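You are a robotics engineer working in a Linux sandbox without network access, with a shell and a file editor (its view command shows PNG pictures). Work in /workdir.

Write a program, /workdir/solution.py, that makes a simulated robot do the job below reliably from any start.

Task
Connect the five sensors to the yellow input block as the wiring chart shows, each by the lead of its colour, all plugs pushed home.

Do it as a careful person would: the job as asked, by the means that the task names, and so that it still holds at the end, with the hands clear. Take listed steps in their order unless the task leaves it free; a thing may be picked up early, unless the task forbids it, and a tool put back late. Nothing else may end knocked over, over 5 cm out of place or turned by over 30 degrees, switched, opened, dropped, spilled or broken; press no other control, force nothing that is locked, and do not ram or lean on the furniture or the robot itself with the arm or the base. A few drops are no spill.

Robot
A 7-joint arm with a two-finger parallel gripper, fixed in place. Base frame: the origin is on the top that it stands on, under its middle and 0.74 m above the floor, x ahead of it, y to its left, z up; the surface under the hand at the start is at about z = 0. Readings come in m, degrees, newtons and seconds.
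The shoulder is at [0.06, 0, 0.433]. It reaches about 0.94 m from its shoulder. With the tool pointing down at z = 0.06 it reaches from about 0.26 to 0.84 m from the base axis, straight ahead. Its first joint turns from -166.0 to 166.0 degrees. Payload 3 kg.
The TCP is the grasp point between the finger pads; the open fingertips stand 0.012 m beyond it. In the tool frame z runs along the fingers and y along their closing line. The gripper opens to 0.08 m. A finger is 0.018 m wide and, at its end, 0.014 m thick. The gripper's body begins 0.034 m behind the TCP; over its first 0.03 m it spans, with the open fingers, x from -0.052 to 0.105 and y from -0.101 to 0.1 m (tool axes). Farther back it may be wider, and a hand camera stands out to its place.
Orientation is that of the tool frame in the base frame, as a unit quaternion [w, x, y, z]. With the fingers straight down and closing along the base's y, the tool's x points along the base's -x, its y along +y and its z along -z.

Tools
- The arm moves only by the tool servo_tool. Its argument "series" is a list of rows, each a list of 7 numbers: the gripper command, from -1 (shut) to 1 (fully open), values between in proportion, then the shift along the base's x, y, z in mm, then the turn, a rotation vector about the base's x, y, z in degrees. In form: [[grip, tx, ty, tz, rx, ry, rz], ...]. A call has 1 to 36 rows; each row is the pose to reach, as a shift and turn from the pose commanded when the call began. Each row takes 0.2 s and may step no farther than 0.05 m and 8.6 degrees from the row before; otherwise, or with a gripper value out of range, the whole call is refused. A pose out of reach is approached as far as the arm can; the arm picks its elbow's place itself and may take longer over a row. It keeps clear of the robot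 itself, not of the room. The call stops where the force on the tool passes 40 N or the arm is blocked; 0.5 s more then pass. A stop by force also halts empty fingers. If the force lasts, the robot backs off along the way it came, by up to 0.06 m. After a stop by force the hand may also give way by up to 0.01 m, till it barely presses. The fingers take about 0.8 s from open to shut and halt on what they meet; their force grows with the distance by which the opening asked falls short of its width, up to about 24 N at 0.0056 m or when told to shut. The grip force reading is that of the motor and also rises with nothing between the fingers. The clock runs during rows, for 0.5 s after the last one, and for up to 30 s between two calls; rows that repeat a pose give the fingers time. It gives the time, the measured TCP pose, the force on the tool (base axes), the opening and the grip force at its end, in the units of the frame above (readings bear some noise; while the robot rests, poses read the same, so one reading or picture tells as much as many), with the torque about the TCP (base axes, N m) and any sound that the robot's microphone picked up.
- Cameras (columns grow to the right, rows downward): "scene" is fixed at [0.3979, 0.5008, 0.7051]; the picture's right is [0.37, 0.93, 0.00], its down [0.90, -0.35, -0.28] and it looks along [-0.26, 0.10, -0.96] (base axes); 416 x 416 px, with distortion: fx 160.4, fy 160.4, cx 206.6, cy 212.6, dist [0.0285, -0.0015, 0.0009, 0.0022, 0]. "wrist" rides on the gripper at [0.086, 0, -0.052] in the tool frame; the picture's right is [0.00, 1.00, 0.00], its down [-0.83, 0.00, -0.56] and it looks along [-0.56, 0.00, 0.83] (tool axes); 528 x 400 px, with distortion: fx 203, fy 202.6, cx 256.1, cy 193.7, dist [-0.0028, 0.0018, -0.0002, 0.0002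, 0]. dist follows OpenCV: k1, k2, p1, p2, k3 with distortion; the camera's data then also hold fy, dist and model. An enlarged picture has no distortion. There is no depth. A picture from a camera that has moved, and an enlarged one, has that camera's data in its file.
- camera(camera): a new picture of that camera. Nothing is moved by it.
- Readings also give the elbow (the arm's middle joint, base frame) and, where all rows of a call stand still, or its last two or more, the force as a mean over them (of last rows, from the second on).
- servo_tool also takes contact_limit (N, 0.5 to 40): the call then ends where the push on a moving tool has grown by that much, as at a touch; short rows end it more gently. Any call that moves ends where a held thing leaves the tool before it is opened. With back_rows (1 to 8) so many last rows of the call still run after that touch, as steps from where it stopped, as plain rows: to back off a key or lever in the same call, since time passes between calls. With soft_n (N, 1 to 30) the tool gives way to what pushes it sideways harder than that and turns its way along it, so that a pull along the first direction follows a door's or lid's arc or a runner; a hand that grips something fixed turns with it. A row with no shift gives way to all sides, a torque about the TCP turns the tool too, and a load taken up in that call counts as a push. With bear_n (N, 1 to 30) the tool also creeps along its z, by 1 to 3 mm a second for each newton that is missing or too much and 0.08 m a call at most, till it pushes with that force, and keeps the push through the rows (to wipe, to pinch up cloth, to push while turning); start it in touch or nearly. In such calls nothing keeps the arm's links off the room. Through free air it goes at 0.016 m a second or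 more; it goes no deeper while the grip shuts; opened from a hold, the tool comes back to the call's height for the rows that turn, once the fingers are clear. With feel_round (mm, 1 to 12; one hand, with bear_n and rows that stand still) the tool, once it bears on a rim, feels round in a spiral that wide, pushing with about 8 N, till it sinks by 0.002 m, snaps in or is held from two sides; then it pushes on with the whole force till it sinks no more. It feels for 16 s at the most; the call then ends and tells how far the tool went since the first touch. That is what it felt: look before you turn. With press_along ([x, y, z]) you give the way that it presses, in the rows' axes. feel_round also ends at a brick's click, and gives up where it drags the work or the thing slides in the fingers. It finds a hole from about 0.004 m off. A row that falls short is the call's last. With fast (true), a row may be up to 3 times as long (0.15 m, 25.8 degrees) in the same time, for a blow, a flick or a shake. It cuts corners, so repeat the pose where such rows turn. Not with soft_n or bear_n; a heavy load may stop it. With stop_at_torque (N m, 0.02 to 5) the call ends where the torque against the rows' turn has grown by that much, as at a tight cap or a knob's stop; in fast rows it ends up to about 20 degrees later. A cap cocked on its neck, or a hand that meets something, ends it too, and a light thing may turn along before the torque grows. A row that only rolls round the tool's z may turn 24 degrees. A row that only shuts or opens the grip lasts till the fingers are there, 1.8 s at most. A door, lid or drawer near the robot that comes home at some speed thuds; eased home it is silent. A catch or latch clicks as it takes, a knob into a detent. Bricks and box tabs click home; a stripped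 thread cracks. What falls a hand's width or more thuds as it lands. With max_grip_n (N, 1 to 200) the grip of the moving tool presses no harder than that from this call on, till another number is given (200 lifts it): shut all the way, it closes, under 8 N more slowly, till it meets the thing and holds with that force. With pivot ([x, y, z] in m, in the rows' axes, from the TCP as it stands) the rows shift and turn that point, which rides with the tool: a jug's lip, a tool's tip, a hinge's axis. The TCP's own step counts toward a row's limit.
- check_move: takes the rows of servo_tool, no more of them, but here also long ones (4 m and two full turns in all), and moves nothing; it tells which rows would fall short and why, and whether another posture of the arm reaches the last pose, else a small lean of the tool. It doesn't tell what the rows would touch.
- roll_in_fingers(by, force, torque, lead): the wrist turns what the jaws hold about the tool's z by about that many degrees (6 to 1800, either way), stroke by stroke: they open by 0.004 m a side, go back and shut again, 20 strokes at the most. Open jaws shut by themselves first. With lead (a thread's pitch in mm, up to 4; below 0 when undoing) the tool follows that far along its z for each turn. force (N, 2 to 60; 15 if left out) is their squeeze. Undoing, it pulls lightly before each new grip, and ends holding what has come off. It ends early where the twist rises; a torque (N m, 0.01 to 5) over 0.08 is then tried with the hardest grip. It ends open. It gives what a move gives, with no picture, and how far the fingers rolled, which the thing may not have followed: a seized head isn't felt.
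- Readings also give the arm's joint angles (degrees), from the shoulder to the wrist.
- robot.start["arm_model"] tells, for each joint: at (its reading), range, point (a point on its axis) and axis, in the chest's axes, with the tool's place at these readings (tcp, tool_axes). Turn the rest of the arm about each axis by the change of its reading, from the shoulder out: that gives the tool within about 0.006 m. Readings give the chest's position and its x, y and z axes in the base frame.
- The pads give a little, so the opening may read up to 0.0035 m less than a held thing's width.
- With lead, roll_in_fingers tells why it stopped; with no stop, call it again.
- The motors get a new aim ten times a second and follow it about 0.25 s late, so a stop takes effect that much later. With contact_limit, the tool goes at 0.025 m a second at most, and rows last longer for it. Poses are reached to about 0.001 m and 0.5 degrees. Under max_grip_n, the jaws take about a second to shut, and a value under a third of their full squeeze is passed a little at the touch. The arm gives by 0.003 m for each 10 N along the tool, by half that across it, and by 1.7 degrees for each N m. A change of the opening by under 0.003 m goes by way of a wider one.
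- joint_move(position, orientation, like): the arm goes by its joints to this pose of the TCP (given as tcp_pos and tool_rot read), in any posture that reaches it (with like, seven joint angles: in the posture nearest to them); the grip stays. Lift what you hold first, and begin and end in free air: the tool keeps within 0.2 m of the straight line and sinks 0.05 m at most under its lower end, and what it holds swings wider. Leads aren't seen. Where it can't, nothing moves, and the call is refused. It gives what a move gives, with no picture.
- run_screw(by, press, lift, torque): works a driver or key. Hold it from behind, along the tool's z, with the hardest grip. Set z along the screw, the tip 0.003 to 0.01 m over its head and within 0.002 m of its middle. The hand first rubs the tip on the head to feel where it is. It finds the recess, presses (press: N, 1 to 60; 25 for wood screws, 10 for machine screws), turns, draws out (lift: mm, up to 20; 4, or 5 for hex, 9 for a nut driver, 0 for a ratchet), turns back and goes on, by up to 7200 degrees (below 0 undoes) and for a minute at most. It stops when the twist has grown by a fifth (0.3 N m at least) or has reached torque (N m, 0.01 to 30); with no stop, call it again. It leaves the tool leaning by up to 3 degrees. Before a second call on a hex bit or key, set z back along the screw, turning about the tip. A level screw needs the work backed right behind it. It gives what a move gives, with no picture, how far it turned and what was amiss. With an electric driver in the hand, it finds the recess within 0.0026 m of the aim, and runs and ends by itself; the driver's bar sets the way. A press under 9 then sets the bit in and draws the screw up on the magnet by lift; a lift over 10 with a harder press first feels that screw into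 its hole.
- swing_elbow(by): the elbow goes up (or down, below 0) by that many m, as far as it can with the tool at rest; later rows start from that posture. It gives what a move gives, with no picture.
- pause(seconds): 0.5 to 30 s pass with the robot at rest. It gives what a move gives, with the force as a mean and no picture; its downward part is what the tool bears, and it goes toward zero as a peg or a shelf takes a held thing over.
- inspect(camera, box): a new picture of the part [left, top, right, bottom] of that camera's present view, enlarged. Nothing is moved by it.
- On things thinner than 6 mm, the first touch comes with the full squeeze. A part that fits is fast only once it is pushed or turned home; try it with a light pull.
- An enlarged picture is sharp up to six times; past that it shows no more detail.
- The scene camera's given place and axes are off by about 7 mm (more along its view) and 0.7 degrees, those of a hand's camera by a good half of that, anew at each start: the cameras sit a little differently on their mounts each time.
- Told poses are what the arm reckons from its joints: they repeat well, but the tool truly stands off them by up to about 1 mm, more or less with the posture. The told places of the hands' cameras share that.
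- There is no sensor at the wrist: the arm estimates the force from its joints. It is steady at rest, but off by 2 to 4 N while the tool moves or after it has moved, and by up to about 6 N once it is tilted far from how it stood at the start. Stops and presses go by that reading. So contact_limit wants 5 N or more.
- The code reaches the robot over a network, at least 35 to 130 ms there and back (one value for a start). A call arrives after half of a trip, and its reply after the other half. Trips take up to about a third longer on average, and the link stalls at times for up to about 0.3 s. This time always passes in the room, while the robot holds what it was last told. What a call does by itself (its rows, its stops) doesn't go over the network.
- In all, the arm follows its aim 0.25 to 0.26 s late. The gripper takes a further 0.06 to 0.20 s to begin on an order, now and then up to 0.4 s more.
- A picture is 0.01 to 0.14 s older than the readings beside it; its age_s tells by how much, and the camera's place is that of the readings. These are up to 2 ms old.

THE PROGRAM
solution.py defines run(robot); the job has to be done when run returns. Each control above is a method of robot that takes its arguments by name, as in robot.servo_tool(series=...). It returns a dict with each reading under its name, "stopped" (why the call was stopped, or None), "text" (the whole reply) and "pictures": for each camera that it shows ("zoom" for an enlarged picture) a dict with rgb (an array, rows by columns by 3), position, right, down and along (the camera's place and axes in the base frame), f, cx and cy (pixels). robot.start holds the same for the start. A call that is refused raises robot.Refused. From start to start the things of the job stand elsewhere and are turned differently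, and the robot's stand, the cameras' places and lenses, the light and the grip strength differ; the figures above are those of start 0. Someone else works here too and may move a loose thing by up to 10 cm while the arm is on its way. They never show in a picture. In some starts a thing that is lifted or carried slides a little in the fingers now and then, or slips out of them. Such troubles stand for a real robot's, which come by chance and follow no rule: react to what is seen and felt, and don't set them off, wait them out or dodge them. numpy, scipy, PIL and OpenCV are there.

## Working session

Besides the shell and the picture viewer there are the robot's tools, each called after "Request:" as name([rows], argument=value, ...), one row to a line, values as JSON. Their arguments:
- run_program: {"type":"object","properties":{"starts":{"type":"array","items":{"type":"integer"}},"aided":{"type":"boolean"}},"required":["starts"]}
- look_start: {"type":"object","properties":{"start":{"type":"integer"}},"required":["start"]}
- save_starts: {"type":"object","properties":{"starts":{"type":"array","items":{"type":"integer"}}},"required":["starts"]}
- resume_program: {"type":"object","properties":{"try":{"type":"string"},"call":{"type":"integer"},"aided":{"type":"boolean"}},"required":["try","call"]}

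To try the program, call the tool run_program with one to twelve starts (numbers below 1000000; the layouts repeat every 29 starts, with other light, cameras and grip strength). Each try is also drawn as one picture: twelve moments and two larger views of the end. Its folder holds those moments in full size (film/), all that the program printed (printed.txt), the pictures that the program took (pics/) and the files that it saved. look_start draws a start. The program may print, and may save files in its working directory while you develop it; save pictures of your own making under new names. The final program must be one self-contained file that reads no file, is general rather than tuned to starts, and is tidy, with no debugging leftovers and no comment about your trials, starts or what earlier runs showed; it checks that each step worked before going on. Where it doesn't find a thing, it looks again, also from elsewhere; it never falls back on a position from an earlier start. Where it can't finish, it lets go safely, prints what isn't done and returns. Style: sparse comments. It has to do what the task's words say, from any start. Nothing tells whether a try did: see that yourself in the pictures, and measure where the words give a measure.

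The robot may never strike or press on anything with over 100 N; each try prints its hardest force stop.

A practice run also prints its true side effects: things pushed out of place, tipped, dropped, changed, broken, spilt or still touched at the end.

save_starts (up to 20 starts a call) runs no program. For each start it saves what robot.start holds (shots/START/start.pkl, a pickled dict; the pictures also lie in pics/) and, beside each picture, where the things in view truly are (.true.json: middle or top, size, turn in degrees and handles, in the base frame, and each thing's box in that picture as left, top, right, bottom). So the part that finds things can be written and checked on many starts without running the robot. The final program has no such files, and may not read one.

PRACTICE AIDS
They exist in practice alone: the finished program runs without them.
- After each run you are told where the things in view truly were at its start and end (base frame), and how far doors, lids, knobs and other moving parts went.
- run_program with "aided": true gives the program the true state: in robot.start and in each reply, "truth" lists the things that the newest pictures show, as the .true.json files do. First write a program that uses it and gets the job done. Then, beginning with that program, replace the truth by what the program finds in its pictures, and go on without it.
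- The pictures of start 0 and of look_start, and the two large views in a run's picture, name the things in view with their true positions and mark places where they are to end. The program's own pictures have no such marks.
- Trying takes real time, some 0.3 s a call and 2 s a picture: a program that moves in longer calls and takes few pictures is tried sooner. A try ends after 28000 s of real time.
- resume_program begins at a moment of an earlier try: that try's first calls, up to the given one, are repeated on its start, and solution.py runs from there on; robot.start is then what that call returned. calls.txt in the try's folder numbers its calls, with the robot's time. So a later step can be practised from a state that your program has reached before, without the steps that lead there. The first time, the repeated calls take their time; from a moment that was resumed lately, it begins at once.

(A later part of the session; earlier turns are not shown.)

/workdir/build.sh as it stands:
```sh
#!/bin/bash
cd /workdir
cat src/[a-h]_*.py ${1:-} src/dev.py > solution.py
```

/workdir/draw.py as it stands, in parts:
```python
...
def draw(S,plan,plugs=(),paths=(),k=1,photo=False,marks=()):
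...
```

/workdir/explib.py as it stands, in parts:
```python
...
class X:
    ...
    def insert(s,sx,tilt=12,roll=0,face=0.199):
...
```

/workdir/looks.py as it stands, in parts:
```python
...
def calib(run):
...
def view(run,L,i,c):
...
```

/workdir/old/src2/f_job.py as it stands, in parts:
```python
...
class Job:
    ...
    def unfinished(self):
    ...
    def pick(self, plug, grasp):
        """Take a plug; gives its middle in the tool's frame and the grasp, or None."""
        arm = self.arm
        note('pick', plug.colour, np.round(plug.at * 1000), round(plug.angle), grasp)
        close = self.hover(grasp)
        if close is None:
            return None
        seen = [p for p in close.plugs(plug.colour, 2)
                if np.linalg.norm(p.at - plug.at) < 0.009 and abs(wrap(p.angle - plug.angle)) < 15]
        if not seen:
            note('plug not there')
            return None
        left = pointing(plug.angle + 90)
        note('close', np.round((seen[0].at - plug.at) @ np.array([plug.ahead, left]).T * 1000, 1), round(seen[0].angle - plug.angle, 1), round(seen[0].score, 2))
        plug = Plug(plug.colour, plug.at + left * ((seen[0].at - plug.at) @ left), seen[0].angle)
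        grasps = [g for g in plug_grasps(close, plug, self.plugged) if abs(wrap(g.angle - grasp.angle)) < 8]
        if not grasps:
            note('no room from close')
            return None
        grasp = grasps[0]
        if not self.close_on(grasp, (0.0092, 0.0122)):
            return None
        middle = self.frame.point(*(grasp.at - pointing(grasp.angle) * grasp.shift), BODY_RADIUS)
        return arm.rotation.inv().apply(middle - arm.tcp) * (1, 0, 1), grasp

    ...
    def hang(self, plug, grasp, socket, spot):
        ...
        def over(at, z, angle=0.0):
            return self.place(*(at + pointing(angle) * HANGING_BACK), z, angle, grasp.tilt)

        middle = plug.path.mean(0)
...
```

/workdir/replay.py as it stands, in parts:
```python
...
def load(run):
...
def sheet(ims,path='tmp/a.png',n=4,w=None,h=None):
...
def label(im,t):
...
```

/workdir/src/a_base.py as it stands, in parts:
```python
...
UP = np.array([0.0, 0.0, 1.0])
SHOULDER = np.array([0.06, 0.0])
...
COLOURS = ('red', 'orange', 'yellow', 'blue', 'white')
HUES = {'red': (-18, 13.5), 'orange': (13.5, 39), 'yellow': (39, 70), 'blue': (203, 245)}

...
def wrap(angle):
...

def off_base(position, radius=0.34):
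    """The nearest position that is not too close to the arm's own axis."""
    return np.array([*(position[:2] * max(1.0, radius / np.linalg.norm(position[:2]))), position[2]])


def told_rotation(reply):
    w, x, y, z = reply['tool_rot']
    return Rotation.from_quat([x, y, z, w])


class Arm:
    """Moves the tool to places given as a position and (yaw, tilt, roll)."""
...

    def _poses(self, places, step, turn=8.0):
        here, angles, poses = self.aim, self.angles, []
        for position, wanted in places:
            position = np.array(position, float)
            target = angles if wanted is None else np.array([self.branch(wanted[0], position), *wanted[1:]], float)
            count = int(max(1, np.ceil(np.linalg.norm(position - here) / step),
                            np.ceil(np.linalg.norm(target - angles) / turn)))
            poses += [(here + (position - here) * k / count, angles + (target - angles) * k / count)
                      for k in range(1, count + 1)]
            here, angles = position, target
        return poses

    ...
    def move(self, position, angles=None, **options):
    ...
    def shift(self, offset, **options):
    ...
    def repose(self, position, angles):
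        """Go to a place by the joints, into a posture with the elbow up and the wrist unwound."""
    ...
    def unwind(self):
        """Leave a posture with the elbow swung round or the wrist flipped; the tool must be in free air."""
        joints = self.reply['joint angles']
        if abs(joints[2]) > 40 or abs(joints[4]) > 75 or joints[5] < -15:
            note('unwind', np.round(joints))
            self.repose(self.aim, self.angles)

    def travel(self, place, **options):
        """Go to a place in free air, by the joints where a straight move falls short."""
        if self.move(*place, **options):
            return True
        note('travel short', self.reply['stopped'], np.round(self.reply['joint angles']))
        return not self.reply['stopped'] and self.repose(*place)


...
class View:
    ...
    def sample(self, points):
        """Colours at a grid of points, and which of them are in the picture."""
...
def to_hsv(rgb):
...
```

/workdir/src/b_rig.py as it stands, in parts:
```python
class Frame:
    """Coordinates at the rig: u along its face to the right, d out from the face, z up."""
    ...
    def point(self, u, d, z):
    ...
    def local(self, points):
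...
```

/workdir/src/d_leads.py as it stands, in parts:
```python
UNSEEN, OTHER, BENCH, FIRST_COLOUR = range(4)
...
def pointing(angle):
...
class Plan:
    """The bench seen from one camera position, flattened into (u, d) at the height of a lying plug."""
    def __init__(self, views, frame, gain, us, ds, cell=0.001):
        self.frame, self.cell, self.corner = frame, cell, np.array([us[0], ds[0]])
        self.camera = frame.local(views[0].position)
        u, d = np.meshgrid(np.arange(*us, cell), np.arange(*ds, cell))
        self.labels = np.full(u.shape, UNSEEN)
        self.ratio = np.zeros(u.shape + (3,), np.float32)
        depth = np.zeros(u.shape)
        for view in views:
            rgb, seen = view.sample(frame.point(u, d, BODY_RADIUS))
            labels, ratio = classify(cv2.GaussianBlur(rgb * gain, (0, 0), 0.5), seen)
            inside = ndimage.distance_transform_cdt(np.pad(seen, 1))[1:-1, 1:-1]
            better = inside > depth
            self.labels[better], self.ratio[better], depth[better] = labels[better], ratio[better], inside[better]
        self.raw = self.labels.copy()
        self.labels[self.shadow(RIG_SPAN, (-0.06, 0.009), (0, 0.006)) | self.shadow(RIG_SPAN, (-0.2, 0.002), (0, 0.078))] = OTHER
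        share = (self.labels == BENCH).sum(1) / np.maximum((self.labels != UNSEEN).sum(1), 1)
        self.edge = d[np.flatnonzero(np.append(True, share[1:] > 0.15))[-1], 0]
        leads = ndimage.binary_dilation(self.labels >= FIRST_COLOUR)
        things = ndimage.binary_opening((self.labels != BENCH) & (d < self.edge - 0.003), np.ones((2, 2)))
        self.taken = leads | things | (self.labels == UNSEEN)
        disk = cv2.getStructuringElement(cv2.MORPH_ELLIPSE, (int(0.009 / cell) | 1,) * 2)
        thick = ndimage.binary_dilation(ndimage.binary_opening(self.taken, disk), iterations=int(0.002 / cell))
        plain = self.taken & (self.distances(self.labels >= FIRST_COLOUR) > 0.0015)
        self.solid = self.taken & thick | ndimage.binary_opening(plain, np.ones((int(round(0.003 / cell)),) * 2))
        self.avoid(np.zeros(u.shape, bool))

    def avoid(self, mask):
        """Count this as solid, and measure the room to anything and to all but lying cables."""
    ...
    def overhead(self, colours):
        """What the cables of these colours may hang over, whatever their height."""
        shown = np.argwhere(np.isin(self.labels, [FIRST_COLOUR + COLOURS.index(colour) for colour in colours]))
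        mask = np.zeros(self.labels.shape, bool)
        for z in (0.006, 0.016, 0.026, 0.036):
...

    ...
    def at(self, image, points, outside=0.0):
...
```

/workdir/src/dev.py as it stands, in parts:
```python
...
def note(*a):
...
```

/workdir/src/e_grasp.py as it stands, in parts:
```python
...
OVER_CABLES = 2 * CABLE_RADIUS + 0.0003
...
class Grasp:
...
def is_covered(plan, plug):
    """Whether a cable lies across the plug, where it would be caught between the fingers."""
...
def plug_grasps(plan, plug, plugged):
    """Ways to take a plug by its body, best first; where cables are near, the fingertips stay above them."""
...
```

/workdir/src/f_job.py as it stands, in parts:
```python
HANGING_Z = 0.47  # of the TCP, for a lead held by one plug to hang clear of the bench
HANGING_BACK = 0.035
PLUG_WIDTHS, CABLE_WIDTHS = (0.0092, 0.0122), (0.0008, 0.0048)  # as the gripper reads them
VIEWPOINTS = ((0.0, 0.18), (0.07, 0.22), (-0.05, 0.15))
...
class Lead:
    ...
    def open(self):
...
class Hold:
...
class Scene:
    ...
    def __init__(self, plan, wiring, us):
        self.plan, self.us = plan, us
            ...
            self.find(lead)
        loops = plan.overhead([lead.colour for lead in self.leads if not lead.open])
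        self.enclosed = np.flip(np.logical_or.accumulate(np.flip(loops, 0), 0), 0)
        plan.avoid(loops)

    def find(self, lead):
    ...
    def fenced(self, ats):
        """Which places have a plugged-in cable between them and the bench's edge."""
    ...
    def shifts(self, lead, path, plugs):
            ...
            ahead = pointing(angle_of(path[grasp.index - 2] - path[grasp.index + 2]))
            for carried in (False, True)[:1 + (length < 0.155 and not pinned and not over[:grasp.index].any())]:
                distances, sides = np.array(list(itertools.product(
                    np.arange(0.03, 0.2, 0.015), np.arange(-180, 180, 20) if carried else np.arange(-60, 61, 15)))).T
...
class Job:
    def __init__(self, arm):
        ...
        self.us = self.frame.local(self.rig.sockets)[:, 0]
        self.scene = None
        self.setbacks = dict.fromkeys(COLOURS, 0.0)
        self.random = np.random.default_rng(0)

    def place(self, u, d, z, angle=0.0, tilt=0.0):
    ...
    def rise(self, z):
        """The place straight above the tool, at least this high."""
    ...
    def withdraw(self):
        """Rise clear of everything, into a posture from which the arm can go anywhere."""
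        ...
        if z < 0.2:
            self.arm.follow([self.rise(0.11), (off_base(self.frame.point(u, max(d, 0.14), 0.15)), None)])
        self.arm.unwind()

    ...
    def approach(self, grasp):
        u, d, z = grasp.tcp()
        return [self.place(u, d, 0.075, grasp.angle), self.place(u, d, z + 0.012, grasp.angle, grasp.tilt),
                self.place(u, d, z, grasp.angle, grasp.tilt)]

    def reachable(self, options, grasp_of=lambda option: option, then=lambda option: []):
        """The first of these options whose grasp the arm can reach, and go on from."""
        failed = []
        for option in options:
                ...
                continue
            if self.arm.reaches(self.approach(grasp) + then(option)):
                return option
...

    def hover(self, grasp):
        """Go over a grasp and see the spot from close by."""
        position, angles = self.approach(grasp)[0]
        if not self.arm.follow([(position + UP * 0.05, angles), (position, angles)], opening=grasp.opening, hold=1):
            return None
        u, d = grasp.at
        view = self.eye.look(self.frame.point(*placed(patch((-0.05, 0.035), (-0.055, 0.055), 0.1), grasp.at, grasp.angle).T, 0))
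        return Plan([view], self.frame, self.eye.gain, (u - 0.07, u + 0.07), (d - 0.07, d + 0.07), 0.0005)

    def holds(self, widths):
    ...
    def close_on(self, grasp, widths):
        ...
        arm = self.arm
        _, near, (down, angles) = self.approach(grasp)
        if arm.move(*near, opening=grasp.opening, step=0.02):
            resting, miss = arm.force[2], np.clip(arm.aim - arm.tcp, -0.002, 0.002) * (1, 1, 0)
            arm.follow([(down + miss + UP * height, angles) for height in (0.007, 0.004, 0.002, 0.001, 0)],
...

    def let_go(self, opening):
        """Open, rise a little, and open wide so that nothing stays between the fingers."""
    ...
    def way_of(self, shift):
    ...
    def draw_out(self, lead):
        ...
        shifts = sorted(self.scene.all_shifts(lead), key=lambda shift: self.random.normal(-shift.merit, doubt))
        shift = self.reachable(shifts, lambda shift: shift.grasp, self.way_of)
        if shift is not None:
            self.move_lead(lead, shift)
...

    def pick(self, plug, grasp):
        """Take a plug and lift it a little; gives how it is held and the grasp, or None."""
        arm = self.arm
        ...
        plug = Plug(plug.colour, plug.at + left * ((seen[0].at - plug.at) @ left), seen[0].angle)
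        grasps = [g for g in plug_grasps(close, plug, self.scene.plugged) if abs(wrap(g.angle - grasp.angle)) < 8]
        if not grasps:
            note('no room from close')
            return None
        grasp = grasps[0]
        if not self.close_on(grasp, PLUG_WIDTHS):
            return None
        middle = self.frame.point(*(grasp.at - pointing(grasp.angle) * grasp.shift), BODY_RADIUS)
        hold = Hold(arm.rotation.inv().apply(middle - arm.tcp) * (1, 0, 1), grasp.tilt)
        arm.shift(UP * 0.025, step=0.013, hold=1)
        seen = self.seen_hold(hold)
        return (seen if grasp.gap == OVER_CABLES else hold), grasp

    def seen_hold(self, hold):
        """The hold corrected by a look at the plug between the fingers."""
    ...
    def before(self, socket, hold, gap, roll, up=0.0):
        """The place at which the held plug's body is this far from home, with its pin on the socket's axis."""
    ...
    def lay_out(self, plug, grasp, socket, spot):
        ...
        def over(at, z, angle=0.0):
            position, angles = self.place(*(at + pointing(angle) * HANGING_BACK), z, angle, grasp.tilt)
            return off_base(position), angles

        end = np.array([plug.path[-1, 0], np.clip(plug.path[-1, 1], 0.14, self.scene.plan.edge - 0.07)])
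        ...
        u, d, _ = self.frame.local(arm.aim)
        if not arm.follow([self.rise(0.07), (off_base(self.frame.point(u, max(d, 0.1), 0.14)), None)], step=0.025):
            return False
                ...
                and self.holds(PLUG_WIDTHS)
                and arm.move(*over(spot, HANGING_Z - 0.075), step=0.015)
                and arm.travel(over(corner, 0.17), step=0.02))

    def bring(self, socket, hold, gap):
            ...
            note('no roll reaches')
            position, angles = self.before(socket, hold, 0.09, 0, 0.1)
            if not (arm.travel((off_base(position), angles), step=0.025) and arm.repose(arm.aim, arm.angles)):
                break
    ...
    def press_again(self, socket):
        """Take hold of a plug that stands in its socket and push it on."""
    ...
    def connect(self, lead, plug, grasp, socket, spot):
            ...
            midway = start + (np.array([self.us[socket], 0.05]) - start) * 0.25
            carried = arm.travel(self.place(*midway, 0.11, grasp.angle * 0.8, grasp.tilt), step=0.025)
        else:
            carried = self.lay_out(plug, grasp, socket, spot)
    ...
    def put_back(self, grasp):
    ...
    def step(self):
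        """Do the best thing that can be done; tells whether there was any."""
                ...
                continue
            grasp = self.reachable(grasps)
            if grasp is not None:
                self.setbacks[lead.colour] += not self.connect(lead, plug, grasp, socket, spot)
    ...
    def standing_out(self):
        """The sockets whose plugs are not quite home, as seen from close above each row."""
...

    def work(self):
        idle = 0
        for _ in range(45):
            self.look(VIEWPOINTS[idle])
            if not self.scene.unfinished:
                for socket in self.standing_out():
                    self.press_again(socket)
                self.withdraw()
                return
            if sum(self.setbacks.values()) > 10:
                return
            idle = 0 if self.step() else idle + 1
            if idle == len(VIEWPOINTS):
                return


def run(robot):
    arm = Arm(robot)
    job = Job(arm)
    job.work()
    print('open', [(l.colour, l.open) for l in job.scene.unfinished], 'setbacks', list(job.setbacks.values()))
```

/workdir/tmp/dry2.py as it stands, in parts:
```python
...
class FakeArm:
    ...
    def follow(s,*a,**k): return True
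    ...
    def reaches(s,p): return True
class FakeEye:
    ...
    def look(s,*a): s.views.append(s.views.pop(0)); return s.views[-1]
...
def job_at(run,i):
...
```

View /workdir/tmp/a.png

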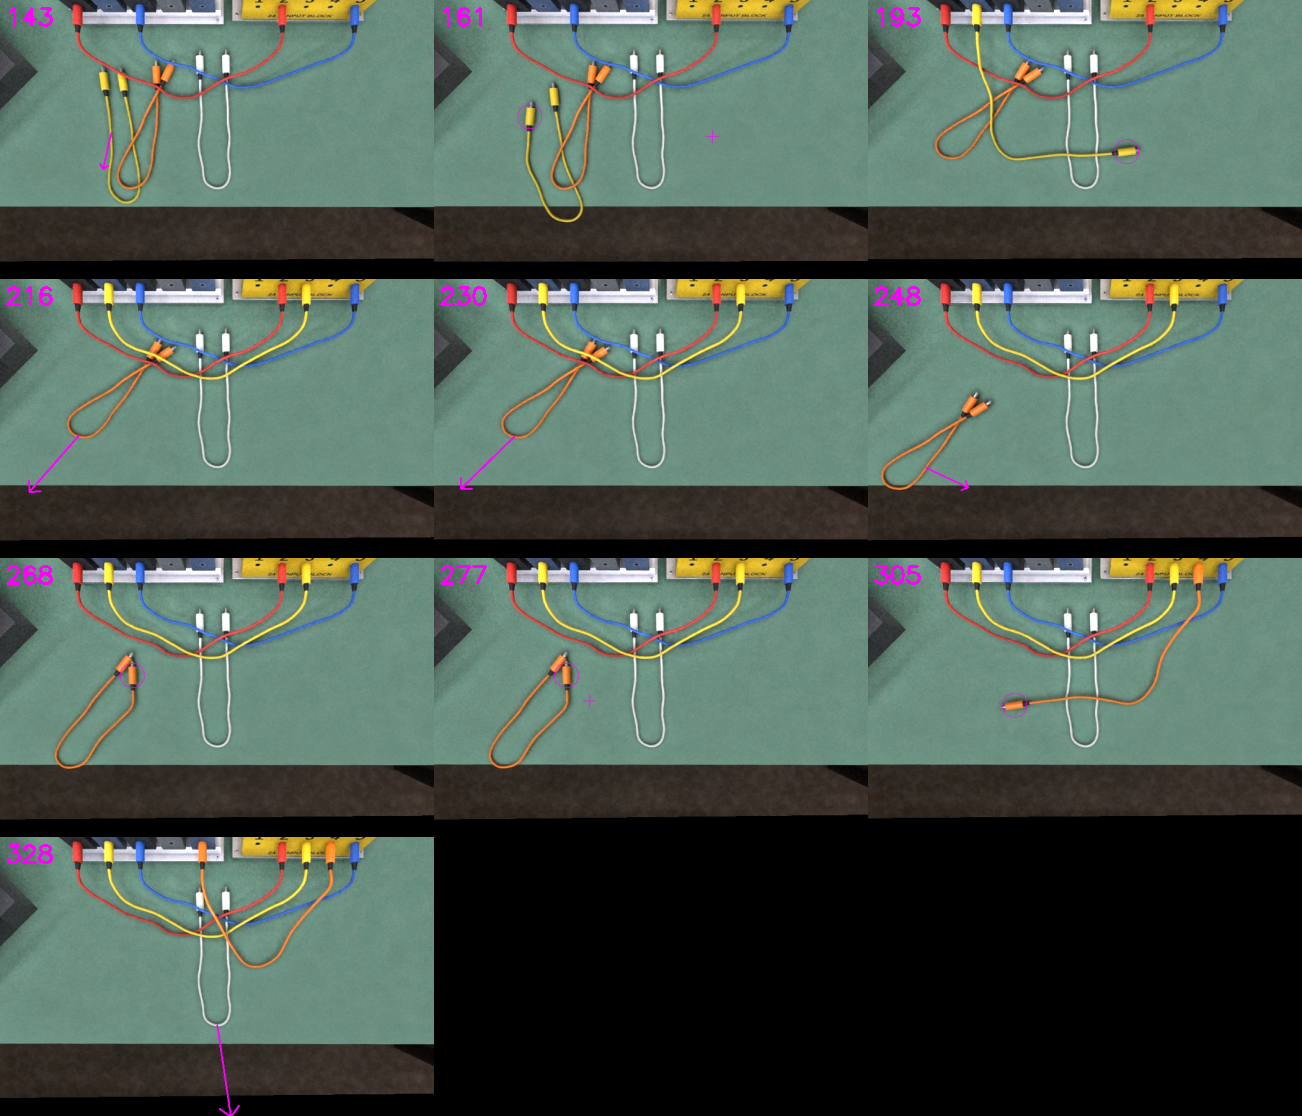

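```bash
cd /workdir && python3 lk.py 018_start5 240 320 && cp tmp/a.png tmp/b.png && python3 lk.py 018_start2 220 315 && python3 -c "
import cv2,numpy as np
a,b=cv2.imread('tmp/b.png'),cv2.imread('tmp/a.png'); cv2.imwrite('tmp/a.png',np.vstack([a,b]))"
```

```text
(no output)
```

View /workdir/tmp/a.png

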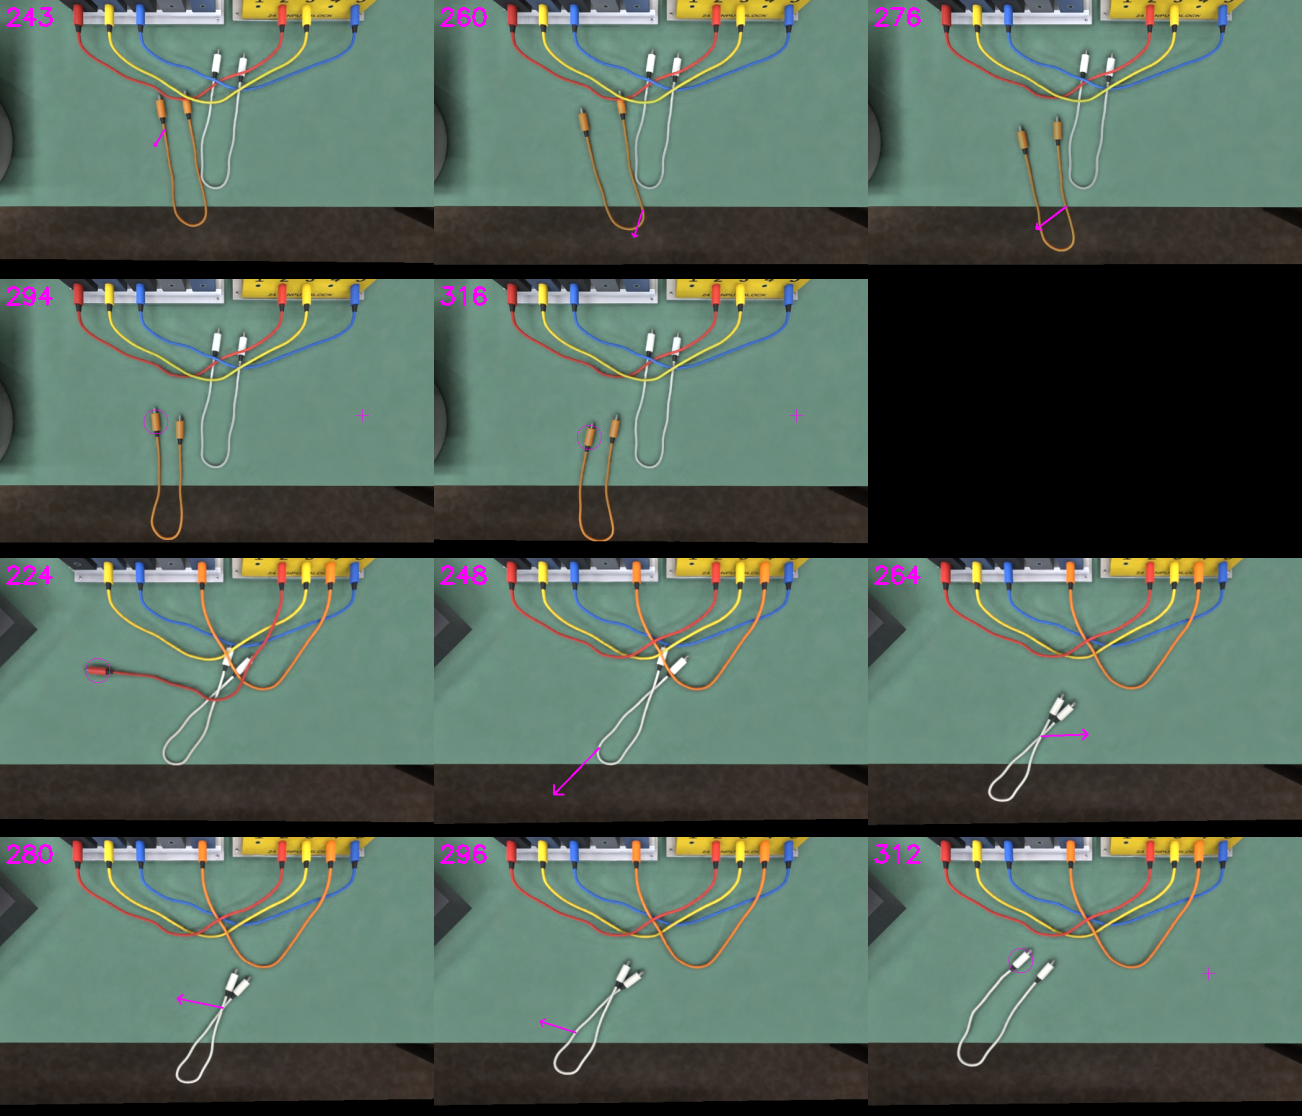

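```bash
cd /workdir && grep -E "^(243|260|276|294) " runs/018_start5/notes.txt | sed 's/np.float64//g' | cut -c1-200; grep -h -E "closed" runs/018_start2/notes.txt | tr '\n' ' '; cat > tmp/lab.py <<'EOF'
import sys; sys.path.insert(0,'.'); sys.path.insert(0,'tmp')
from dry2 import *
S.note=lambda *a:None
ims=[]
u,d=float(sys.argv[1]),float(sys.argv[2])
for a in sys.argv[3:]:
    run,i=a.split(':')
    j=job_at(run,int(i)); j.look((0,0.18)); sc=j.scene; p=sc.plan
    x,y=((np.array([u,d])/1000-p.corner)/p.cell).astype(int)
    for photo in (True,False):
        im=draw(S,p,[q for l in sc.unfinished for q in l.loose],photo=photo,k=2)
        ims.append(im[max(0,2*y-150):2*y+150,max(0,2*x-150):2*x+150])
sheet(ims,n=4)
EOF
python3 tmp/lab.py -90 200 018_start5:260 018_start5:276
```

```text
243 look [('o', [], [(-111, 145, 9), (-69, 139, 10)]), ('w', [], [(-21, 71, -8), (20, 78, -8)])]
243 choices [((-15.9), 'o', False), ((-21.9), 'w', False)]
260 look [('o', [], [(-129, 167, 12), (-68, 139, 9)]), ('w', [], [(-21, 71, -8), (21, 77, -9)])]
260 choices [((-16.9), 'o', False), ((-21.9), 'w', False)]
276 look [('o', [], [(-64, 180, 2), (-121, 195, 12)]), ('w', [], [(-21, 72, -9), (20, 78, -7)])]
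276 choices [((-17.9), 'o', False), ((-21.9), 'w', False)]
294 look [('o', [], [(-80, 213, 0), (-119, 200, 6)]), ('w', [], [(-21, 72, -9), (20, 77, -8)])]
294 choices [((-10.8), 'o', True), ((-12.9), 'o', True), ((-18.9), 'o', False), ((-21.9), 'w', False)]
32 closed 0.0103 60 closed 0.0104 83 closed 0.0103 111 closed 0.0106 134 closed 0.0103 162 closed 0.0106 185 closed 0.0028 201 closed 0.0106 230 closed 0.0104 254 closed 0.0024 270 closed 0.0029 286 closed 0.003 302 closed 0.0022 318 closed 0.0104 346 closed 0.0104 
```

View /workdir/tmp/a.png

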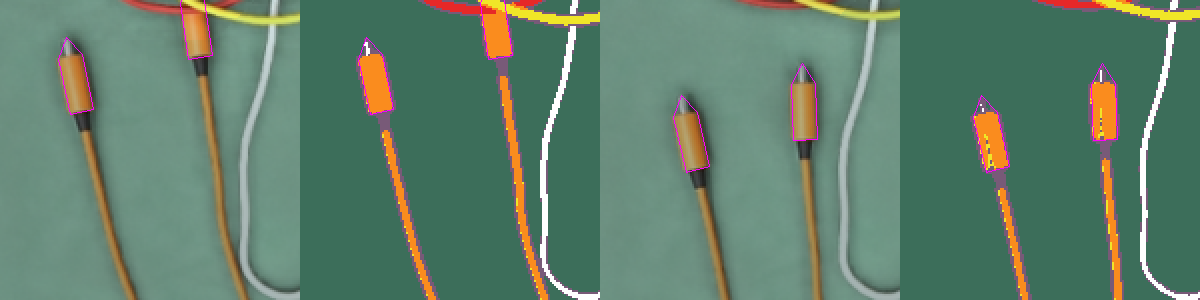

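```bash
cd /workdir && cat > tmp/hues.py <<'EOF'
import sys; sys.path.insert(0,'.')
from looks import *
from scipy import ndimage
for run in sys.argv[1:]:
    L=load(run); c=calib(run); f=S.Frame(c['origin'],c['yaw']); H=[]
    looks=[int(l.split()[0]) for l in open(f'runs/{run}/notes.txt') if ' look ' in l]
    u,d=np.meshgrid(np.arange(-0.35,0.35,0.001),np.arange(0.03,0.3,0.001))
    for i in looks[::2]:
        for k in range(i-3,i+1):
            rgb,seen=view(run,L,k,c).sample(f.point(u,d,0.006)); rgb=cv2.GaussianBlur(rgb*c['gain'],(0,0),0.5)
            h,s,v=S.to_hsv(rgb); m=ndimage.binary_erosion(seen&(s>0.4)&(v>0.2)&(h<80),iterations=1)
            H.append(h[m])
    H=np.concatenate(H); n=np.histogram(H,np.arange(-9,67,3))[0]
    print(run[9:].ljust(3),' '.join('%3d'%x for x in np.ceil(n/n.sum()*500)),np.round(c['gain'],2))
print('   ',' '.join('%3d'%x for x in np.arange(-9,64,3)))
EOF
python3 tmp/hues.py 018_start5 018_start16 018_start2 018_start21 018_start23 018_start18 015_start9; python3 - <<'EOF'
import sys; sys.path.insert(0,'/workdir'); sys.path.insert(0,'/workdir/tmp')
from dry2 import *
S.note=lambda *a:None
j=job_at('018_start5',260); j.look((0,0.18)); sc=j.scene
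for p in sc.unfinished[0].loose:
    print(p.at,S.is_covered(sc.plan,p),len(S.plug_grasps(sc.plan,p,sc.plugged)),sc.fenced(np.vstack([p.at,p.path[:40]])).astype(int))
print(np.argwhere(sc.enclosed).max(0))
EOF
```

```text
5     1   1   2 125  23   1   2   1   1   1   3  33  73  38   8   2   1   1   2  26  71  44  28  16   6 [0.96 1.   1.04]
16    1   1   4 125  14   2   2   1   1   2  30 143   2   2   2   2   2   2   6 126  39   2   0   0   0 [0.97 1.   1.03]
2     1   2   6 124   7   2   2   2   2   2  13 164   3   2   2   2   2   2   6 134  32   2   1   0   0 [1.02 1.   0.98]
21    1   1   6 102  22   1   1   1   1   2  39 140   9   2   2   1   2   2   8 125  37   6   1   1   0 [1.   0.99 1.01]
23    1   1   1  96  23   2   2   1   1   2   9 111  38   2   1   1   1   1   3 121  74  17   2   1   0 [0.99 0.99 1.02]
18    1   1   1  93  32   2   1   1   1   2  16 149  15   2   2   2   1   2   9 133  41   5   1   0   0 [0.93 1.01 1.08]
9     1   1  14 125  18   1   1   1   1   1   4 112  30   5   1   1   1   1   2 131  53   6   2   1   1 [0.97 1.   1.03]
     -9  -6  -3   0   3   6   9  12  15  18  21  24  27  30  33  36  39  42  45  48  51  54  57  60  63
[-0.12864583  0.16657809] False 15 [1 1 1 0 0 0 0 1 0 0 1 1 1 1 0 1 1 1 0 1 1 1 1 1 0 0 0 0 0 1 0 0 0 0 0 0 1
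 0 0 0 0]
[-0.06849989  0.13907425] True 0 [0 1 1 1 1 1 1 0 0 1 1 1 1 1 1 1 1 1 1 1 1 1 1 1 0 1 0 1 1 0 0 1 0 0 0 0 0
 0 0 1 0]
[460 644]
```

```bash
cd /workdir && cat > tmp/ih.py <<'EOF'
import sys,re
for run in sys.argv[1:]:
    cur=None
    for l in open(f'runs/{run}/notes.txt'):
        w=l.split()
        if w[1]=='pick': cur=[run[9:],w[0],w[2],'HIGH' if '0.004' in l else 'low']
        if w[1]=='down' and cur: cur.append('dn %s/%s'%(w[2],w[4]))
        if w[1]=='closed' and cur: cur.append(w[2])
        if w[1]=='inhand': cur.append('ih '+' '.join(w[2:]))
        if w[1] in('pushed','felt'): cur.append(w[1]+' '+re.sub(r'\s+',' ',' '.join(re.findall(r'\[[^\]]*\]',l)[1:3])))
        if w[1]=='bore' and cur:
            cur.append('bore '+re.sub(r'\s+',' ',' '.join(re.findall(r'\[[^\]]*\]',l)[0:3])))
            if cur[3]=='HIGH' or any('felt' in c for c in cur): print(' '.join(cur))
            cur=None
EOF
python3 tmp/ih.py 018_start5 018_start16 018_start2 018_start21 018_start23 018_start18 | cut -c1-200
```

```text
5 56 red HIGH dn 0.1/0.1 0.0105 ih 0.2 0.5 1.79 pushed [-0.3 3.3 -0.4] [-1. 0.9 -1. ] bore ['snap'] [-0.9 1.1 -0.7] [ -3.9 -24.5 -1. ]
5 221 yellow HIGH dn -0.1/-0.2 0.0109 ih -0.2 0.0 2.24 pushed [-0.1 3.5 0.4] [ -3.1 -10.4 1.7] bore ['snap'] [-0.1 -1. 0.2] [ -3.9 -25.3 4. ]
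16 25 blue HIGH dn -0.2/-0.2 0.0104 ih 1.0 1.5 1.78 pushed [-0.7 2.7 -0.2] [ 6.2 -6.6 0.2] bore ['snap'] [-0.3 0.3 -0.3] [ 16.8 -17.8 3.2]
16 104 yellow HIGH dn 0.2/0.4 0.0106 ih -0.8 1.0 2.2 pushed [-0.4 3.9 0.1] [ 5.7 -7.4 -2.1] bore ['snap'] [-0.5 -0.9 -0.1] [ 15.5 -17.2 2.8]
16 143 red HIGH dn 0.6/-0.1 0.0107 ih 0.8 3.0 1.81 pushed [-0.7 2.7 0.1] [ 7.2 -3.3 -0.9] bore ['snap'] [-0.7 0.1 0.3] [ 18.5 -14.8 0.9]
2 55 blue HIGH dn 0.3/1.2 0.0104 ih -1.4 1.0 2.21 pushed [-0.2 3.1 0.4] [ 3.3 -6.3 -0.7] bore ['snap'] [-0. -2.7 0.2] [ 11.6 -24.2 4.8]
2 106 yellow HIGH dn 0.5/-0.2 0.0106 ih 0.4 -6.5 2.22 pushed [-0.3 2.8 -0.5] [ 3.4 -6.4 1.3] bore ['snap'] [-0.5 -2.4 -0.4] [ 14.9 -20.8 5. ]
2 196 red HIGH dn 0.1/0.5 0.0106 ih 1.4 5.0 1.75 pushed [-0.2 4. -0.4] [ 3.5 -12.3 3.2] bore ['snap'] [-0.2 -0.2 0. ] [ 12.6 -23.5 6.4]
21 92 red HIGH dn 0.4/0.7 0.0105 ih 0.6 0.0 1.68 pushed [-0.5 4.3 -0. ] [-1.1 0.2 -0.3] bore ['snap'] [-1.1 1.5 0.1] [ 14.1 -20.1 4. ]
21 166 yellow HIGH dn -0.3/-0.5 0.0105 ih -0.2 0.0 1.8 pushed [0. 2.3 0.1] [ 4.8 -6. 0.9] bore ['snap'] [-0.1 -4.1 0.1] [ 11.6 -13.2 1.2]
21 306 orange HIGH dn 0.8/0.3 0.0105 ih -1.0 1.5 1.97 pushed [-0.4 3. -0.3] [ 5.5 -4.7 1.9] bore ['snap'] [-0.5 -6.7 -0.9] [ 15. -15.6 2.6]
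23 25 red HIGH dn 0.1/-1.2 0.0109 ih 3.4 0.0 1.64 pushed [ 0.1 4. -0.3] [-1.1 -5.6 -3.4] bore ['snap'] [-0.1 -0.9 -0.5] [ -1.5 -21.5 1.1]
23 143 white HIGH dn 0.4/1.5 0.0106 ih 3.2 1.0 1.79 pushed [-0.1 3.3 -0.1] [-0.2 -5.7 2.2] bore ['snap'] [-0. -0.4 -0.5] [ -3. -20.7 2.1]
23 171 white HIGH dn 0.6/-0.3 0.0106 ih 3.2 0.5 2.37 pushed [-0.2 10.7 0.8] [-0.5 -0.6 0.8] felt [0. 1.7 2.8] [-1.9 0.9 -1.1] bore ['snap'] [-0.3 -0.1 2.4] [ -0.5 -21.8 4. ]
23 212 yellow HIGH dn 0.2/-0.3 0.0109 ih 2.0 -0.5 2.5 pushed [-0.2 3.6 -0.3] [-1.5 -5.8 0.1] bore ['snap'] [ 0. -0.6 -0.2] [ -3.1 -21.5 2. ]
23 240 yellow HIGH dn 0.4/-0.1 0.0106 ih 1.8 -1.5 2.11 pushed [-0.4 2.9 0.8] [-2.2 -5.3 2.8] bore ['snap'] [-0.3 -1.5 0.5] [ -1. -21.8 4.4]
18 77 blue HIGH dn 0.8/-1.3 0.0105 ih 2.6 3.5 1.81 pushed [ 0.9 10. -0.1] [ 1.3 -3.7 1. ] felt [-0.6 0.7 3.1] [ 2.1 -3.5 -0.2] bore ['snap'] [-0.8 0.5 3.2] [ 1. -23.1 3. ]
18 383 orange HIGH dn -0.2/-0.9 0.0107 ih 1.4 -2.5 1.96 pushed [-0.3 3.3 -0.2] [-1.2 -8.8 3.1] bore ['snap'] [-0.4 0.9 -0. ] [ -4.7 -24.6 5.8]
18 463 yellow HIGH dn 0.2/-1.5 0.0107 ih 0.2 1.0 2.19 pushed [-0.3 4. 0.2] [ 0.9 -10.9 1.4] bore ['snap'] [-0.7 -0. 0.3] [ 2.8 -24.2 3.4]
```

```bash
cd /workdir && printf 'def run(robot):\n    robot.camera(camera="wrist")\n' > solution.py; python3 calls.py 018_start18 0 8 | cut -c1-150; head -12 runs/018_start18/calls.txt | cut -c1-100
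```

```text
0 start 0.0 [460.1, -256.5, 329.7] F [0.0, 0.0, 0.0] o 0.08 [-33, -4, 0, 140, 0, 44, -33] 
1 servo 1.1 [460.1, -256.0, 389.9] F [0.4, -0.6, -1.4] o 0.08 [-32, -10, 0, 136, 0, 54, -33] 
3 servo 4.2 [579.0, 33.2, 379.9] F [0.1, -2.5, 0.1] o 0.08 [-8, -1, 9, 128, 13, 54, -97] 
4 servo 6.1 [610.7, 54.5, 145.6] F [-0.2, -1.2, -0.1] o 0.08 [-16, 33, 17, 122, 38, 32, -125] 
6 servo 7.8 [437.1, 44.8, 145.3] F [1.0, -1.2, -0.5] o 0.08 [-27, 17, 28, 152, 60, 24, -146] 
8 servo 10.0 [486.0, 74.3, 134.9] F [-0.7, -1.0, 0.4] o 0.08 [-5, 21, 13, 145, 11, 20, -132] 
1 1.1 s servo_tool
2 1.2 s inspect
3 4.2 s servo_tool
4 6.1 s servo_tool
5 6.1 s inspect
6 7.8 s servo_tool
7 7.9 s inspect
8 10.0 s servo_tool
9 10.1 s inspect
10 12.3 s servo_tool
11 12.3 s inspect
12 14.0 s servo_tool
```

Request:
resume_program(try="018_start18", call=20)

```text
start 18: the program ran to its end; ended at 23 s after 1 calls; force stops 0; side effects: none; picture: runs/019_start18/film.png
truly, at the start (base frame, m): red lead middle [0.566, 0.015, 0.002]; red plug middle [0.559, 0.13, 0.006], turned -7.0 degrees; red plug middle [0.601, 0.125, 0.006], turned -7.0 degrees; yellow lead middle [0.372, -0.025, 0.003]; yellow plug middle [0.31, 0.077, 0.006], turned 22.0 degrees; yellow plug middle [0.346, 0.082, 0.006], turned 26.0 degrees; blue lead middle [0.71, -0.001, 0.002]; blue plug middle [0.652, 0.099, 0.006], turned 20.0 degrees; blue plug middle [0.692, 0.113, 0.006], turned 20.0 degrees; white lead middle [0.45, 0.007, 0.005]; white plug middle [0.476, 0.125, 0.006], turned -21.0 degrees; white plug middle [0.505, 0.101, 0.006], turned -14.0 degrees; orange lead middle [0.389, 0.025, 0.006]; orange plug middle [0.387, 0.132, 0.007], turned -173.0 degrees; orange plug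 middle [0.421, 0.136, 0.006], turned 159.0 degrees
truly, at the end (base frame, m): red lead middle [0.566, 0.015, 0.002]; red plug middle [0.559, 0.13, 0.006], turned -7.0 degrees; red plug middle [0.601, 0.125, 0.006], turned -7.0 degrees; yellow lead middle [0.372, -0.025, 0.003]; yellow plug middle [0.31, 0.077, 0.006], turned 22.0 degrees; yellow plug middle [0.346, 0.082, 0.006], turned 26.0 degrees; blue lead middle [0.71, -0.001, 0.002]; blue plug middle [0.652, 0.099, 0.006], turned 20.0 degrees; blue plug middle [0.692, 0.113, 0.006], turned 20.0 degrees; white lead middle [0.45, 0.007, 0.005]; white plug middle [0.476, 0.125, 0.006], turned -21.0 degrees; white plug middle [0.505, 0.101, 0.006], turned -14.0 degrees; orange lead middle [0.389, 0.025, 0.006]; orange plug middle [0.387, 0.132, 0.007], turned -173.0 degrees; orange plug middle [0.421, 0.136, 0.006], turned 159.0 degrees; wiring chart middle [0.507, 0.334, 0.145], turned 1.0 degrees
```

Request:
resume_program(try="018_start18", call=3)

```text
start 18: the program ran to its end; ended at 4 s after 1 calls; force stops 0; side effects: none; picture: runs/020_start18/film.png
truly, at the start (base frame, m): red lead middle [0.566, 0.015, 0.002]; red plug middle [0.559, 0.13, 0.006], turned -7.0 degrees; red plug middle [0.601, 0.125, 0.006], turned -7.0 degrees; yellow lead middle [0.372, -0.025, 0.003]; yellow plug middle [0.31, 0.077, 0.006], turned 22.0 degrees; yellow plug middle [0.346, 0.082, 0.006], turned 26.0 degrees; blue lead middle [0.71, -0.001, 0.002]; blue plug middle [0.652, 0.099, 0.006], turned 20.0 degrees; blue plug middle [0.692, 0.113, 0.006], turned 20.0 degrees; white lead middle [0.45, 0.007, 0.005]; white plug middle [0.476, 0.125, 0.006], turned -21.0 degrees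; white plug middle [0.505, 0.101, 0.006], turned -14.0 degrees; orange lead middle [0.389, 0.025, 0.006]; orange plug middle [0.387, 0.132, 0.007], turned -173.0 degrees; orange plug middle [0.421, 0.136, 0.006], turned 159.0 degrees
truly, at the end (base frame, m): red lead middle [0.566, 0.015, 0.002]; red plug middle [0.559, 0.13, 0.006], turned -7.0 degrees; red plug middle [0.601, 0.125, 0.006], turned -7.0 degrees; yellow lead middle [0.372, -0.025, 0.003]; yellow plug middle [0.31, 0.077, 0.006], turned 22.0 degrees; yellow plug middle [0.346, 0.082, 0.006], turned 26.0 degrees; blue lead middle [0.71, -0.001, 0.002]; blue plug middle [0.652, 0.099, 0.006], turned 20.0 degrees; blue plug middle [0.692, 0.113, 0.006], turned 20.0 degrees; white lead middle [0.45, 0.007, 0.005]; white plug middle [0.476, 0.125, 0.006], turned -21.0 degrees; white plug middle [0.505, 0.101, 0.006], turned -14.0 degrees; orange lead middle [0.389, 0.025, 0.006]; orange plug middle [0.387, 0.132, 0.007], turned -173.0 degrees; orange plug middle [0.421, 0.136, 0.006], turned 159.0 degrees; wiring chart middle [0.507, 0.334, 0.145], turned 1.0 degrees
```

```bash
cd /workdir && grep -h -E "carry to|no roll" runs/018_*/notes.txt | cut -d' ' -f2- | sort | uniq -c | tr '\n' ';'; python3 - <<'EOF'
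def sub(path, old, new, count=1):
    s=open(path).read()
    assert old in s, (path, old[:60])
    open(path,'w').write(s.replace(old,new,count))
A,D,E,F='src/a_base.py','src/d_leads.py','src/e_grasp.py','src/f_job.py'
s=open(A).read(); a=s.index('def off_base'); b=s.index('def told_rotation')
open(A,'w').write(s[:a]+'''def off_base(position, radius=0.35):
    """The nearest position at this height that the elbow can well fold to."""
    least = np.sqrt(max(radius ** 2 - (1.2 * (position[2] - 0.23)) ** 2, 0))
    offset = position[:2] - SHOULDER
    return np.array([*(SHOULDER + offset * max(1.0, least / np.linalg.norm(offset))), position[2]])


'''+s[b:])
sub(A,"'orange': (13.5, 39), 'yellow': (39, 70)","'orange': (13.5, 42), 'yellow': (42, 72)")
sub(A,'turn=8.0','turn=7.3')
sub(A,'''            self.repose(self.aim, self.angles)

''','''            if not self.repose(self.aim, self.angles):
                note('unwind farther', self.repose(off_base(self.aim + UP * 0.04, 0.43), self.angles))

''')
sub(A,'''        if self.move(*place, **options):
            return True
''','''        place = off_base(place[0]), place[1]
        if self.move(*place, **options):
            return True
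''')
sub(D,'''        shown = np.argwhere(np.isin(self.labels, [FIRST_COLOUR + COLOURS.index(colour) for colour in colours]))
''','''        shown = np.isin(self.labels, [FIRST_COLOUR + COLOURS.index(colour) for colour in colours])
        parts = ndimage.label(ndimage.binary_opening(shown, np.ones((2, 2))), np.ones((3, 3)))[0]
        shown = np.argwhere((parts > 0) & (np.bincount(parts.ravel())[parts] > 70))
''')
sub(D,'''        self.labels = np.full(u.shape, UNSEEN)
''','''        self.points = np.dstack([u, d])
        self.labels = np.full(u.shape, UNSEEN)
''')
sub(F,'''        loops = plan.overhead([lead.colour for lead in self.leads if not lead.open])
        self.enclosed = np.flip(np.logical_or.accumulate(np.flip(loops, 0), 0), 0)
        plan.avoid(loops)
''','''        self.loops = plan.overhead([lead.colour for lead in self.leads if not lead.open])
        self.enclosed = np.flip(np.logical_or.accumulate(np.flip(self.loops, 0), 0), 0)
        plan.avoid(self.loops)
''')
sub(F,'''            for carried in (False, True)[:1 + (length < 0.155 and not pinned and not over[:grasp.index].any())]:
''','''            alone = (np.linalg.norm(path[grasp.index + 12:] - grasp.at, axis=1) > 0.012).all()
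            for carried in (False, True)[:1 + (length < 0.155 and alone and not pinned and not over[:grasp.index].any())]:
''')
sub(F,'''            self.arm.follow([self.rise(0.11), (off_base(self.frame.point(u, max(d, 0.14), 0.15)), None)])
''','''            self.arm.follow([self.rise(0.09), (off_base(self.frame.point(u, max(d, 0.14), 0.15)), None)])
''')
sub(F,'''        return [self.place(u, d, 0.075, grasp.angle), self.place(u, d, z + 0.012, grasp.angle, grasp.tilt),
                self.place(u, d, z, grasp.angle, grasp.tilt)]
''','''        position, angles = self.place(u, d, 0.075, grasp.angle)
        return [(off_base(position + UP * 0.04), angles), (position, angles),
                self.place(u, d, z + 0.012, grasp.angle, grasp.tilt), self.place(u, d, z, grasp.angle, grasp.tilt)]
''')
sub(F,'''    def reachable(self, options, grasp_of=lambda option: option, then=lambda option: []):
        """The first of these options whose grasp the arm can reach, and go on from."""
''','''    def reachable(self, options, way_of, grasp_of=lambda option: option):
        """The first of these options whose way the arm can go."""
''')
sub(F,'''            if self.arm.reaches(self.approach(grasp) + then(option)):''','''            if self.arm.reaches(way_of(option)):''')
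sub(F,'''        position, angles = self.approach(grasp)[0]
        if not self.arm.follow([(position + UP * 0.05, angles), (position, angles)], opening=grasp.opening, hold=1):
''','''        if not self.arm.follow(self.approach(grasp)[:2], opening=grasp.opening, hold=1):
''')
sub(F,'''        return Plan([view], self.frame, self.eye.gain, (u - 0.07, u + 0.07), (d - 0.07, d + 0.07), 0.0005)
''','''        close = Plan([view], self.frame, self.eye.gain, (u - 0.07, u + 0.07), (d - 0.07, d + 0.07), 0.0005)
        close.avoid(self.scene.plan.at(self.scene.loops, close.points) > 0.9)
        return close
''')
sub(F,'''        _, near, (down, angles) = self.approach(grasp)
        if arm.move(*near, opening=grasp.opening, step=0.02):
''','''        _, above, near, (down, angles) = self.approach(grasp)
        if arm.follow([above, near], opening=grasp.opening, step=0.02):
''')
sub(F,'''        shift = self.reachable(shifts, lambda shift: shift.grasp, self.way_of)
''','''        shift = self.reachable(shifts, lambda shift: self.approach(shift.grasp) + self.way_of(shift), lambda shift: shift.grasp)
''')
sub(F,'''        grasps = [g for g in plug_grasps(close, plug, self.scene.plugged) if abs(wrap(g.angle - grasp.angle)) < 8]
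        if not grasps:
            note('no room from close')
            return None
        grasp = grasps[0]
''','''        grasp = self.reachable(plug_grasps(close, plug, self.scene.plugged), lambda grasp: self.approach(grasp)[1:])
        if grasp is None:
            note('no room from close')
            return None
        note('regrasp turn', round(grasp.angle - plug.angle), 'gap', grasp.gap, 'tilt', grasp.tilt)
''')
sub(F,'''        hold = Hold(arm.rotation.inv().apply(middle - arm.tcp) * (1, 0, 1), grasp.tilt)
        arm.shift(UP * 0.025, step=0.013, hold=1)
        seen = self.seen_hold(hold)
        return (seen if grasp.gap == OVER_CABLES else hold), grasp
''','''        return Hold(arm.rotation.inv().apply(middle - arm.tcp) * (1, 0, 1), grasp.tilt), grasp
''')
sub(F,'''"""Take a plug and lift it a little; gives''','''"""Take a plug; gives''')
sub(F,'''            position, angles = self.place(*(at + pointing(angle) * HANGING_BACK), z, angle, grasp.tilt)
            return off_base(position), angles
''','''            return self.place(*(at + pointing(angle) * HANGING_BACK), z, angle, grasp.tilt)
''')
sub(F,'''        if not arm.follow([self.rise(0.07), (off_base''','''        if not arm.follow([self.rise(0.05), (off_base''')
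sub(F,'''                and arm.move(*over(spot, HANGING_Z - 0.075), step=0.015)
''','''                and arm.travel(over(spot, HANGING_Z - 0.075), step=0.015)
''')
sub(F,'''            position, angles = self.before(socket, hold, 0.09, 0, 0.1)
            if not (arm.travel((off_base(position), angles), step=0.025) and''','''            if not (arm.travel(self.before(socket, hold, 0.09, 0, 0.1), step=0.025) and''')
sub(F,'''            carried = arm.travel(self.place(*midway, 0.11, grasp.angle * 0.8, grasp.tilt), step=0.025)
''','''            carried = (arm.move(*self.rise(0.045), step=0.015)
                       and arm.travel(self.place(*midway, 0.11, grasp.angle * 0.8, grasp.tilt), step=0.025))
''')
sub(F,'''            grasp = self.reachable(grasps)
''','''            grasp = self.reachable(grasps, self.approach)
''')
s=open(F).read(); a=s.index('    def work(self)')
open(F,'w').write(s[:a]+'''    def work(self):
        """Look and act in turn till all plugs are home or nothing more can be done."""
        idle = checks = 0
        for _ in range(70):
            self.look(VIEWPOINTS[idle])
            self.left = {socket for lead in self.scene.unfinished for socket in lead.open}
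            if self.left:
                if sum(self.setbacks.values()) > 18:
                    return
                idle = 0 if self.step() else idle + 1
                if idle == len(VIEWPOINTS):
                    return
                continue
            self.left = set(self.standing_out())
            if not self.left or checks == 2:
                return
            checks += 1
            for socket in self.left:
                self.press_again(socket)

    def retire(self):
        """Set down whatever is held, and take the hand away."""
        arm = self.arm
        if arm.grip == -1 and arm.opening > CABLE_WIDTHS[0]:
            u, d, z = self.frame.local(arm.aim)
            if d > 0.04 or z > 0.07:
                self.put_back(Grasp(np.array([np.clip(u, -0.1, 0.2), 0.2]), 0, 0.03, 0))
            self.let_go(0.02)
        self.withdraw()
        arm.travel(self.place(0, 0.16, 0.3), opening=0.08)

    def report(self):
        for colour, sockets in self.wiring.items():
            for socket in sorted(self.left.intersection(sockets)):
                where = f'sensor {socket + 1} from the left' if socket < 5 else f'input {socket - 4} from the left'
                print(f'Not done: the {colour} lead is not home in {where}.')
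        if not self.left:
            print('All five leads are connected and all ten plugs are home.')


def run(robot):
    try:
        job = Job(Arm(robot))
    except (Stuck, robot.Refused) as trouble:
        print(f'Not done: no lead is connected, as {trouble}.')
        return
    try:
        job.work()
    except robot.Refused as trouble:
        print(f'A move was refused: {trouble}')
    job.retire()
    job.report()
    print('setbacks', list(job.setbacks.values()))
''')
sub(F,'''        self.scene = None
''','''        self.scene, self.left = None, set(range(10))
''')
EOF
./build.sh; sed -i 's/j.look((0,0.18)); j.step(); print(.    t.*/j.look((0,0.18)); j.step()/' tmp/dry2.py; python3 tmp/dry2.py 018_start5 243 260 276 | sed 's/np.float64//g' | cut -c1-200;  python3 tmp/dry2.py 018_start2 264 280 | sed 's/np.float64//g' | cut -c1-200
```

```text
      2 carry to 0 roll 0;      4 carry to 0 roll 12;      6 carry to 1 roll 0;      6 carry to 2 roll 0;      6 carry to 3 roll 0;      6 carry to 4 roll 0;      6 carry to 5 roll 0;      6 carry to 6 roll 0;      6 carry to 7 roll 0;      6 carry to 8 roll 0;      6 carry to 9 roll 0;    look [('o', [], [(-111, 145, 9), (-69, 139, 10)]), ('w', [], [(-21, 71, -8), (20, 78, -8)])]
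    choices [((-8.7), 'o', True), ((-15.9), 'o', False), ((-21.9), 'w', False)]
    CONNECT orange [-111.  145.] gap 0.0043 side 1 4 [214. 190.]
    look [('o', [], [(-129, 167, 12), (-69, 139, 9)]), ('w', [], [(-21, 71, -8), (21, 77, -9)])]
    choices [((-8.5), 'o', True), ((-15.9), 'o', False), ((-21.9), 'w', False)]
    CONNECT orange [-129.  167.] gap 0.0043 side 1 4 [214. 190.]
    look [('o', [], [(-65, 180, 2), (-121, 195, 12)]), ('w', [], [(-21, 72, -9), (20, 78, -7)])]
    choices [((-7.8), 'o', True), ((-10.7), 'o', True), ((-15.9), 'o', False), ((-21.9), 'w', False)]
    CONNECT orange [-121.  195.] gap 0.002 side 1 4 [214. 190.]
    look [('w', [], [(-53, 219, -45), (-66, 209, -29)])]
    choices [((-17.4), 'w', False)]
    DRAG white 20 [-143.  304.] [-191.  269.] 0.14 13.2
    look [('w', [], [(3, 204, -21), (19, 213, -43)])]
    choices [((-17.4), 'w', False)]
    DRAG white 20 [-59. 309.] [-119.  299.] 0.14 13.3
```

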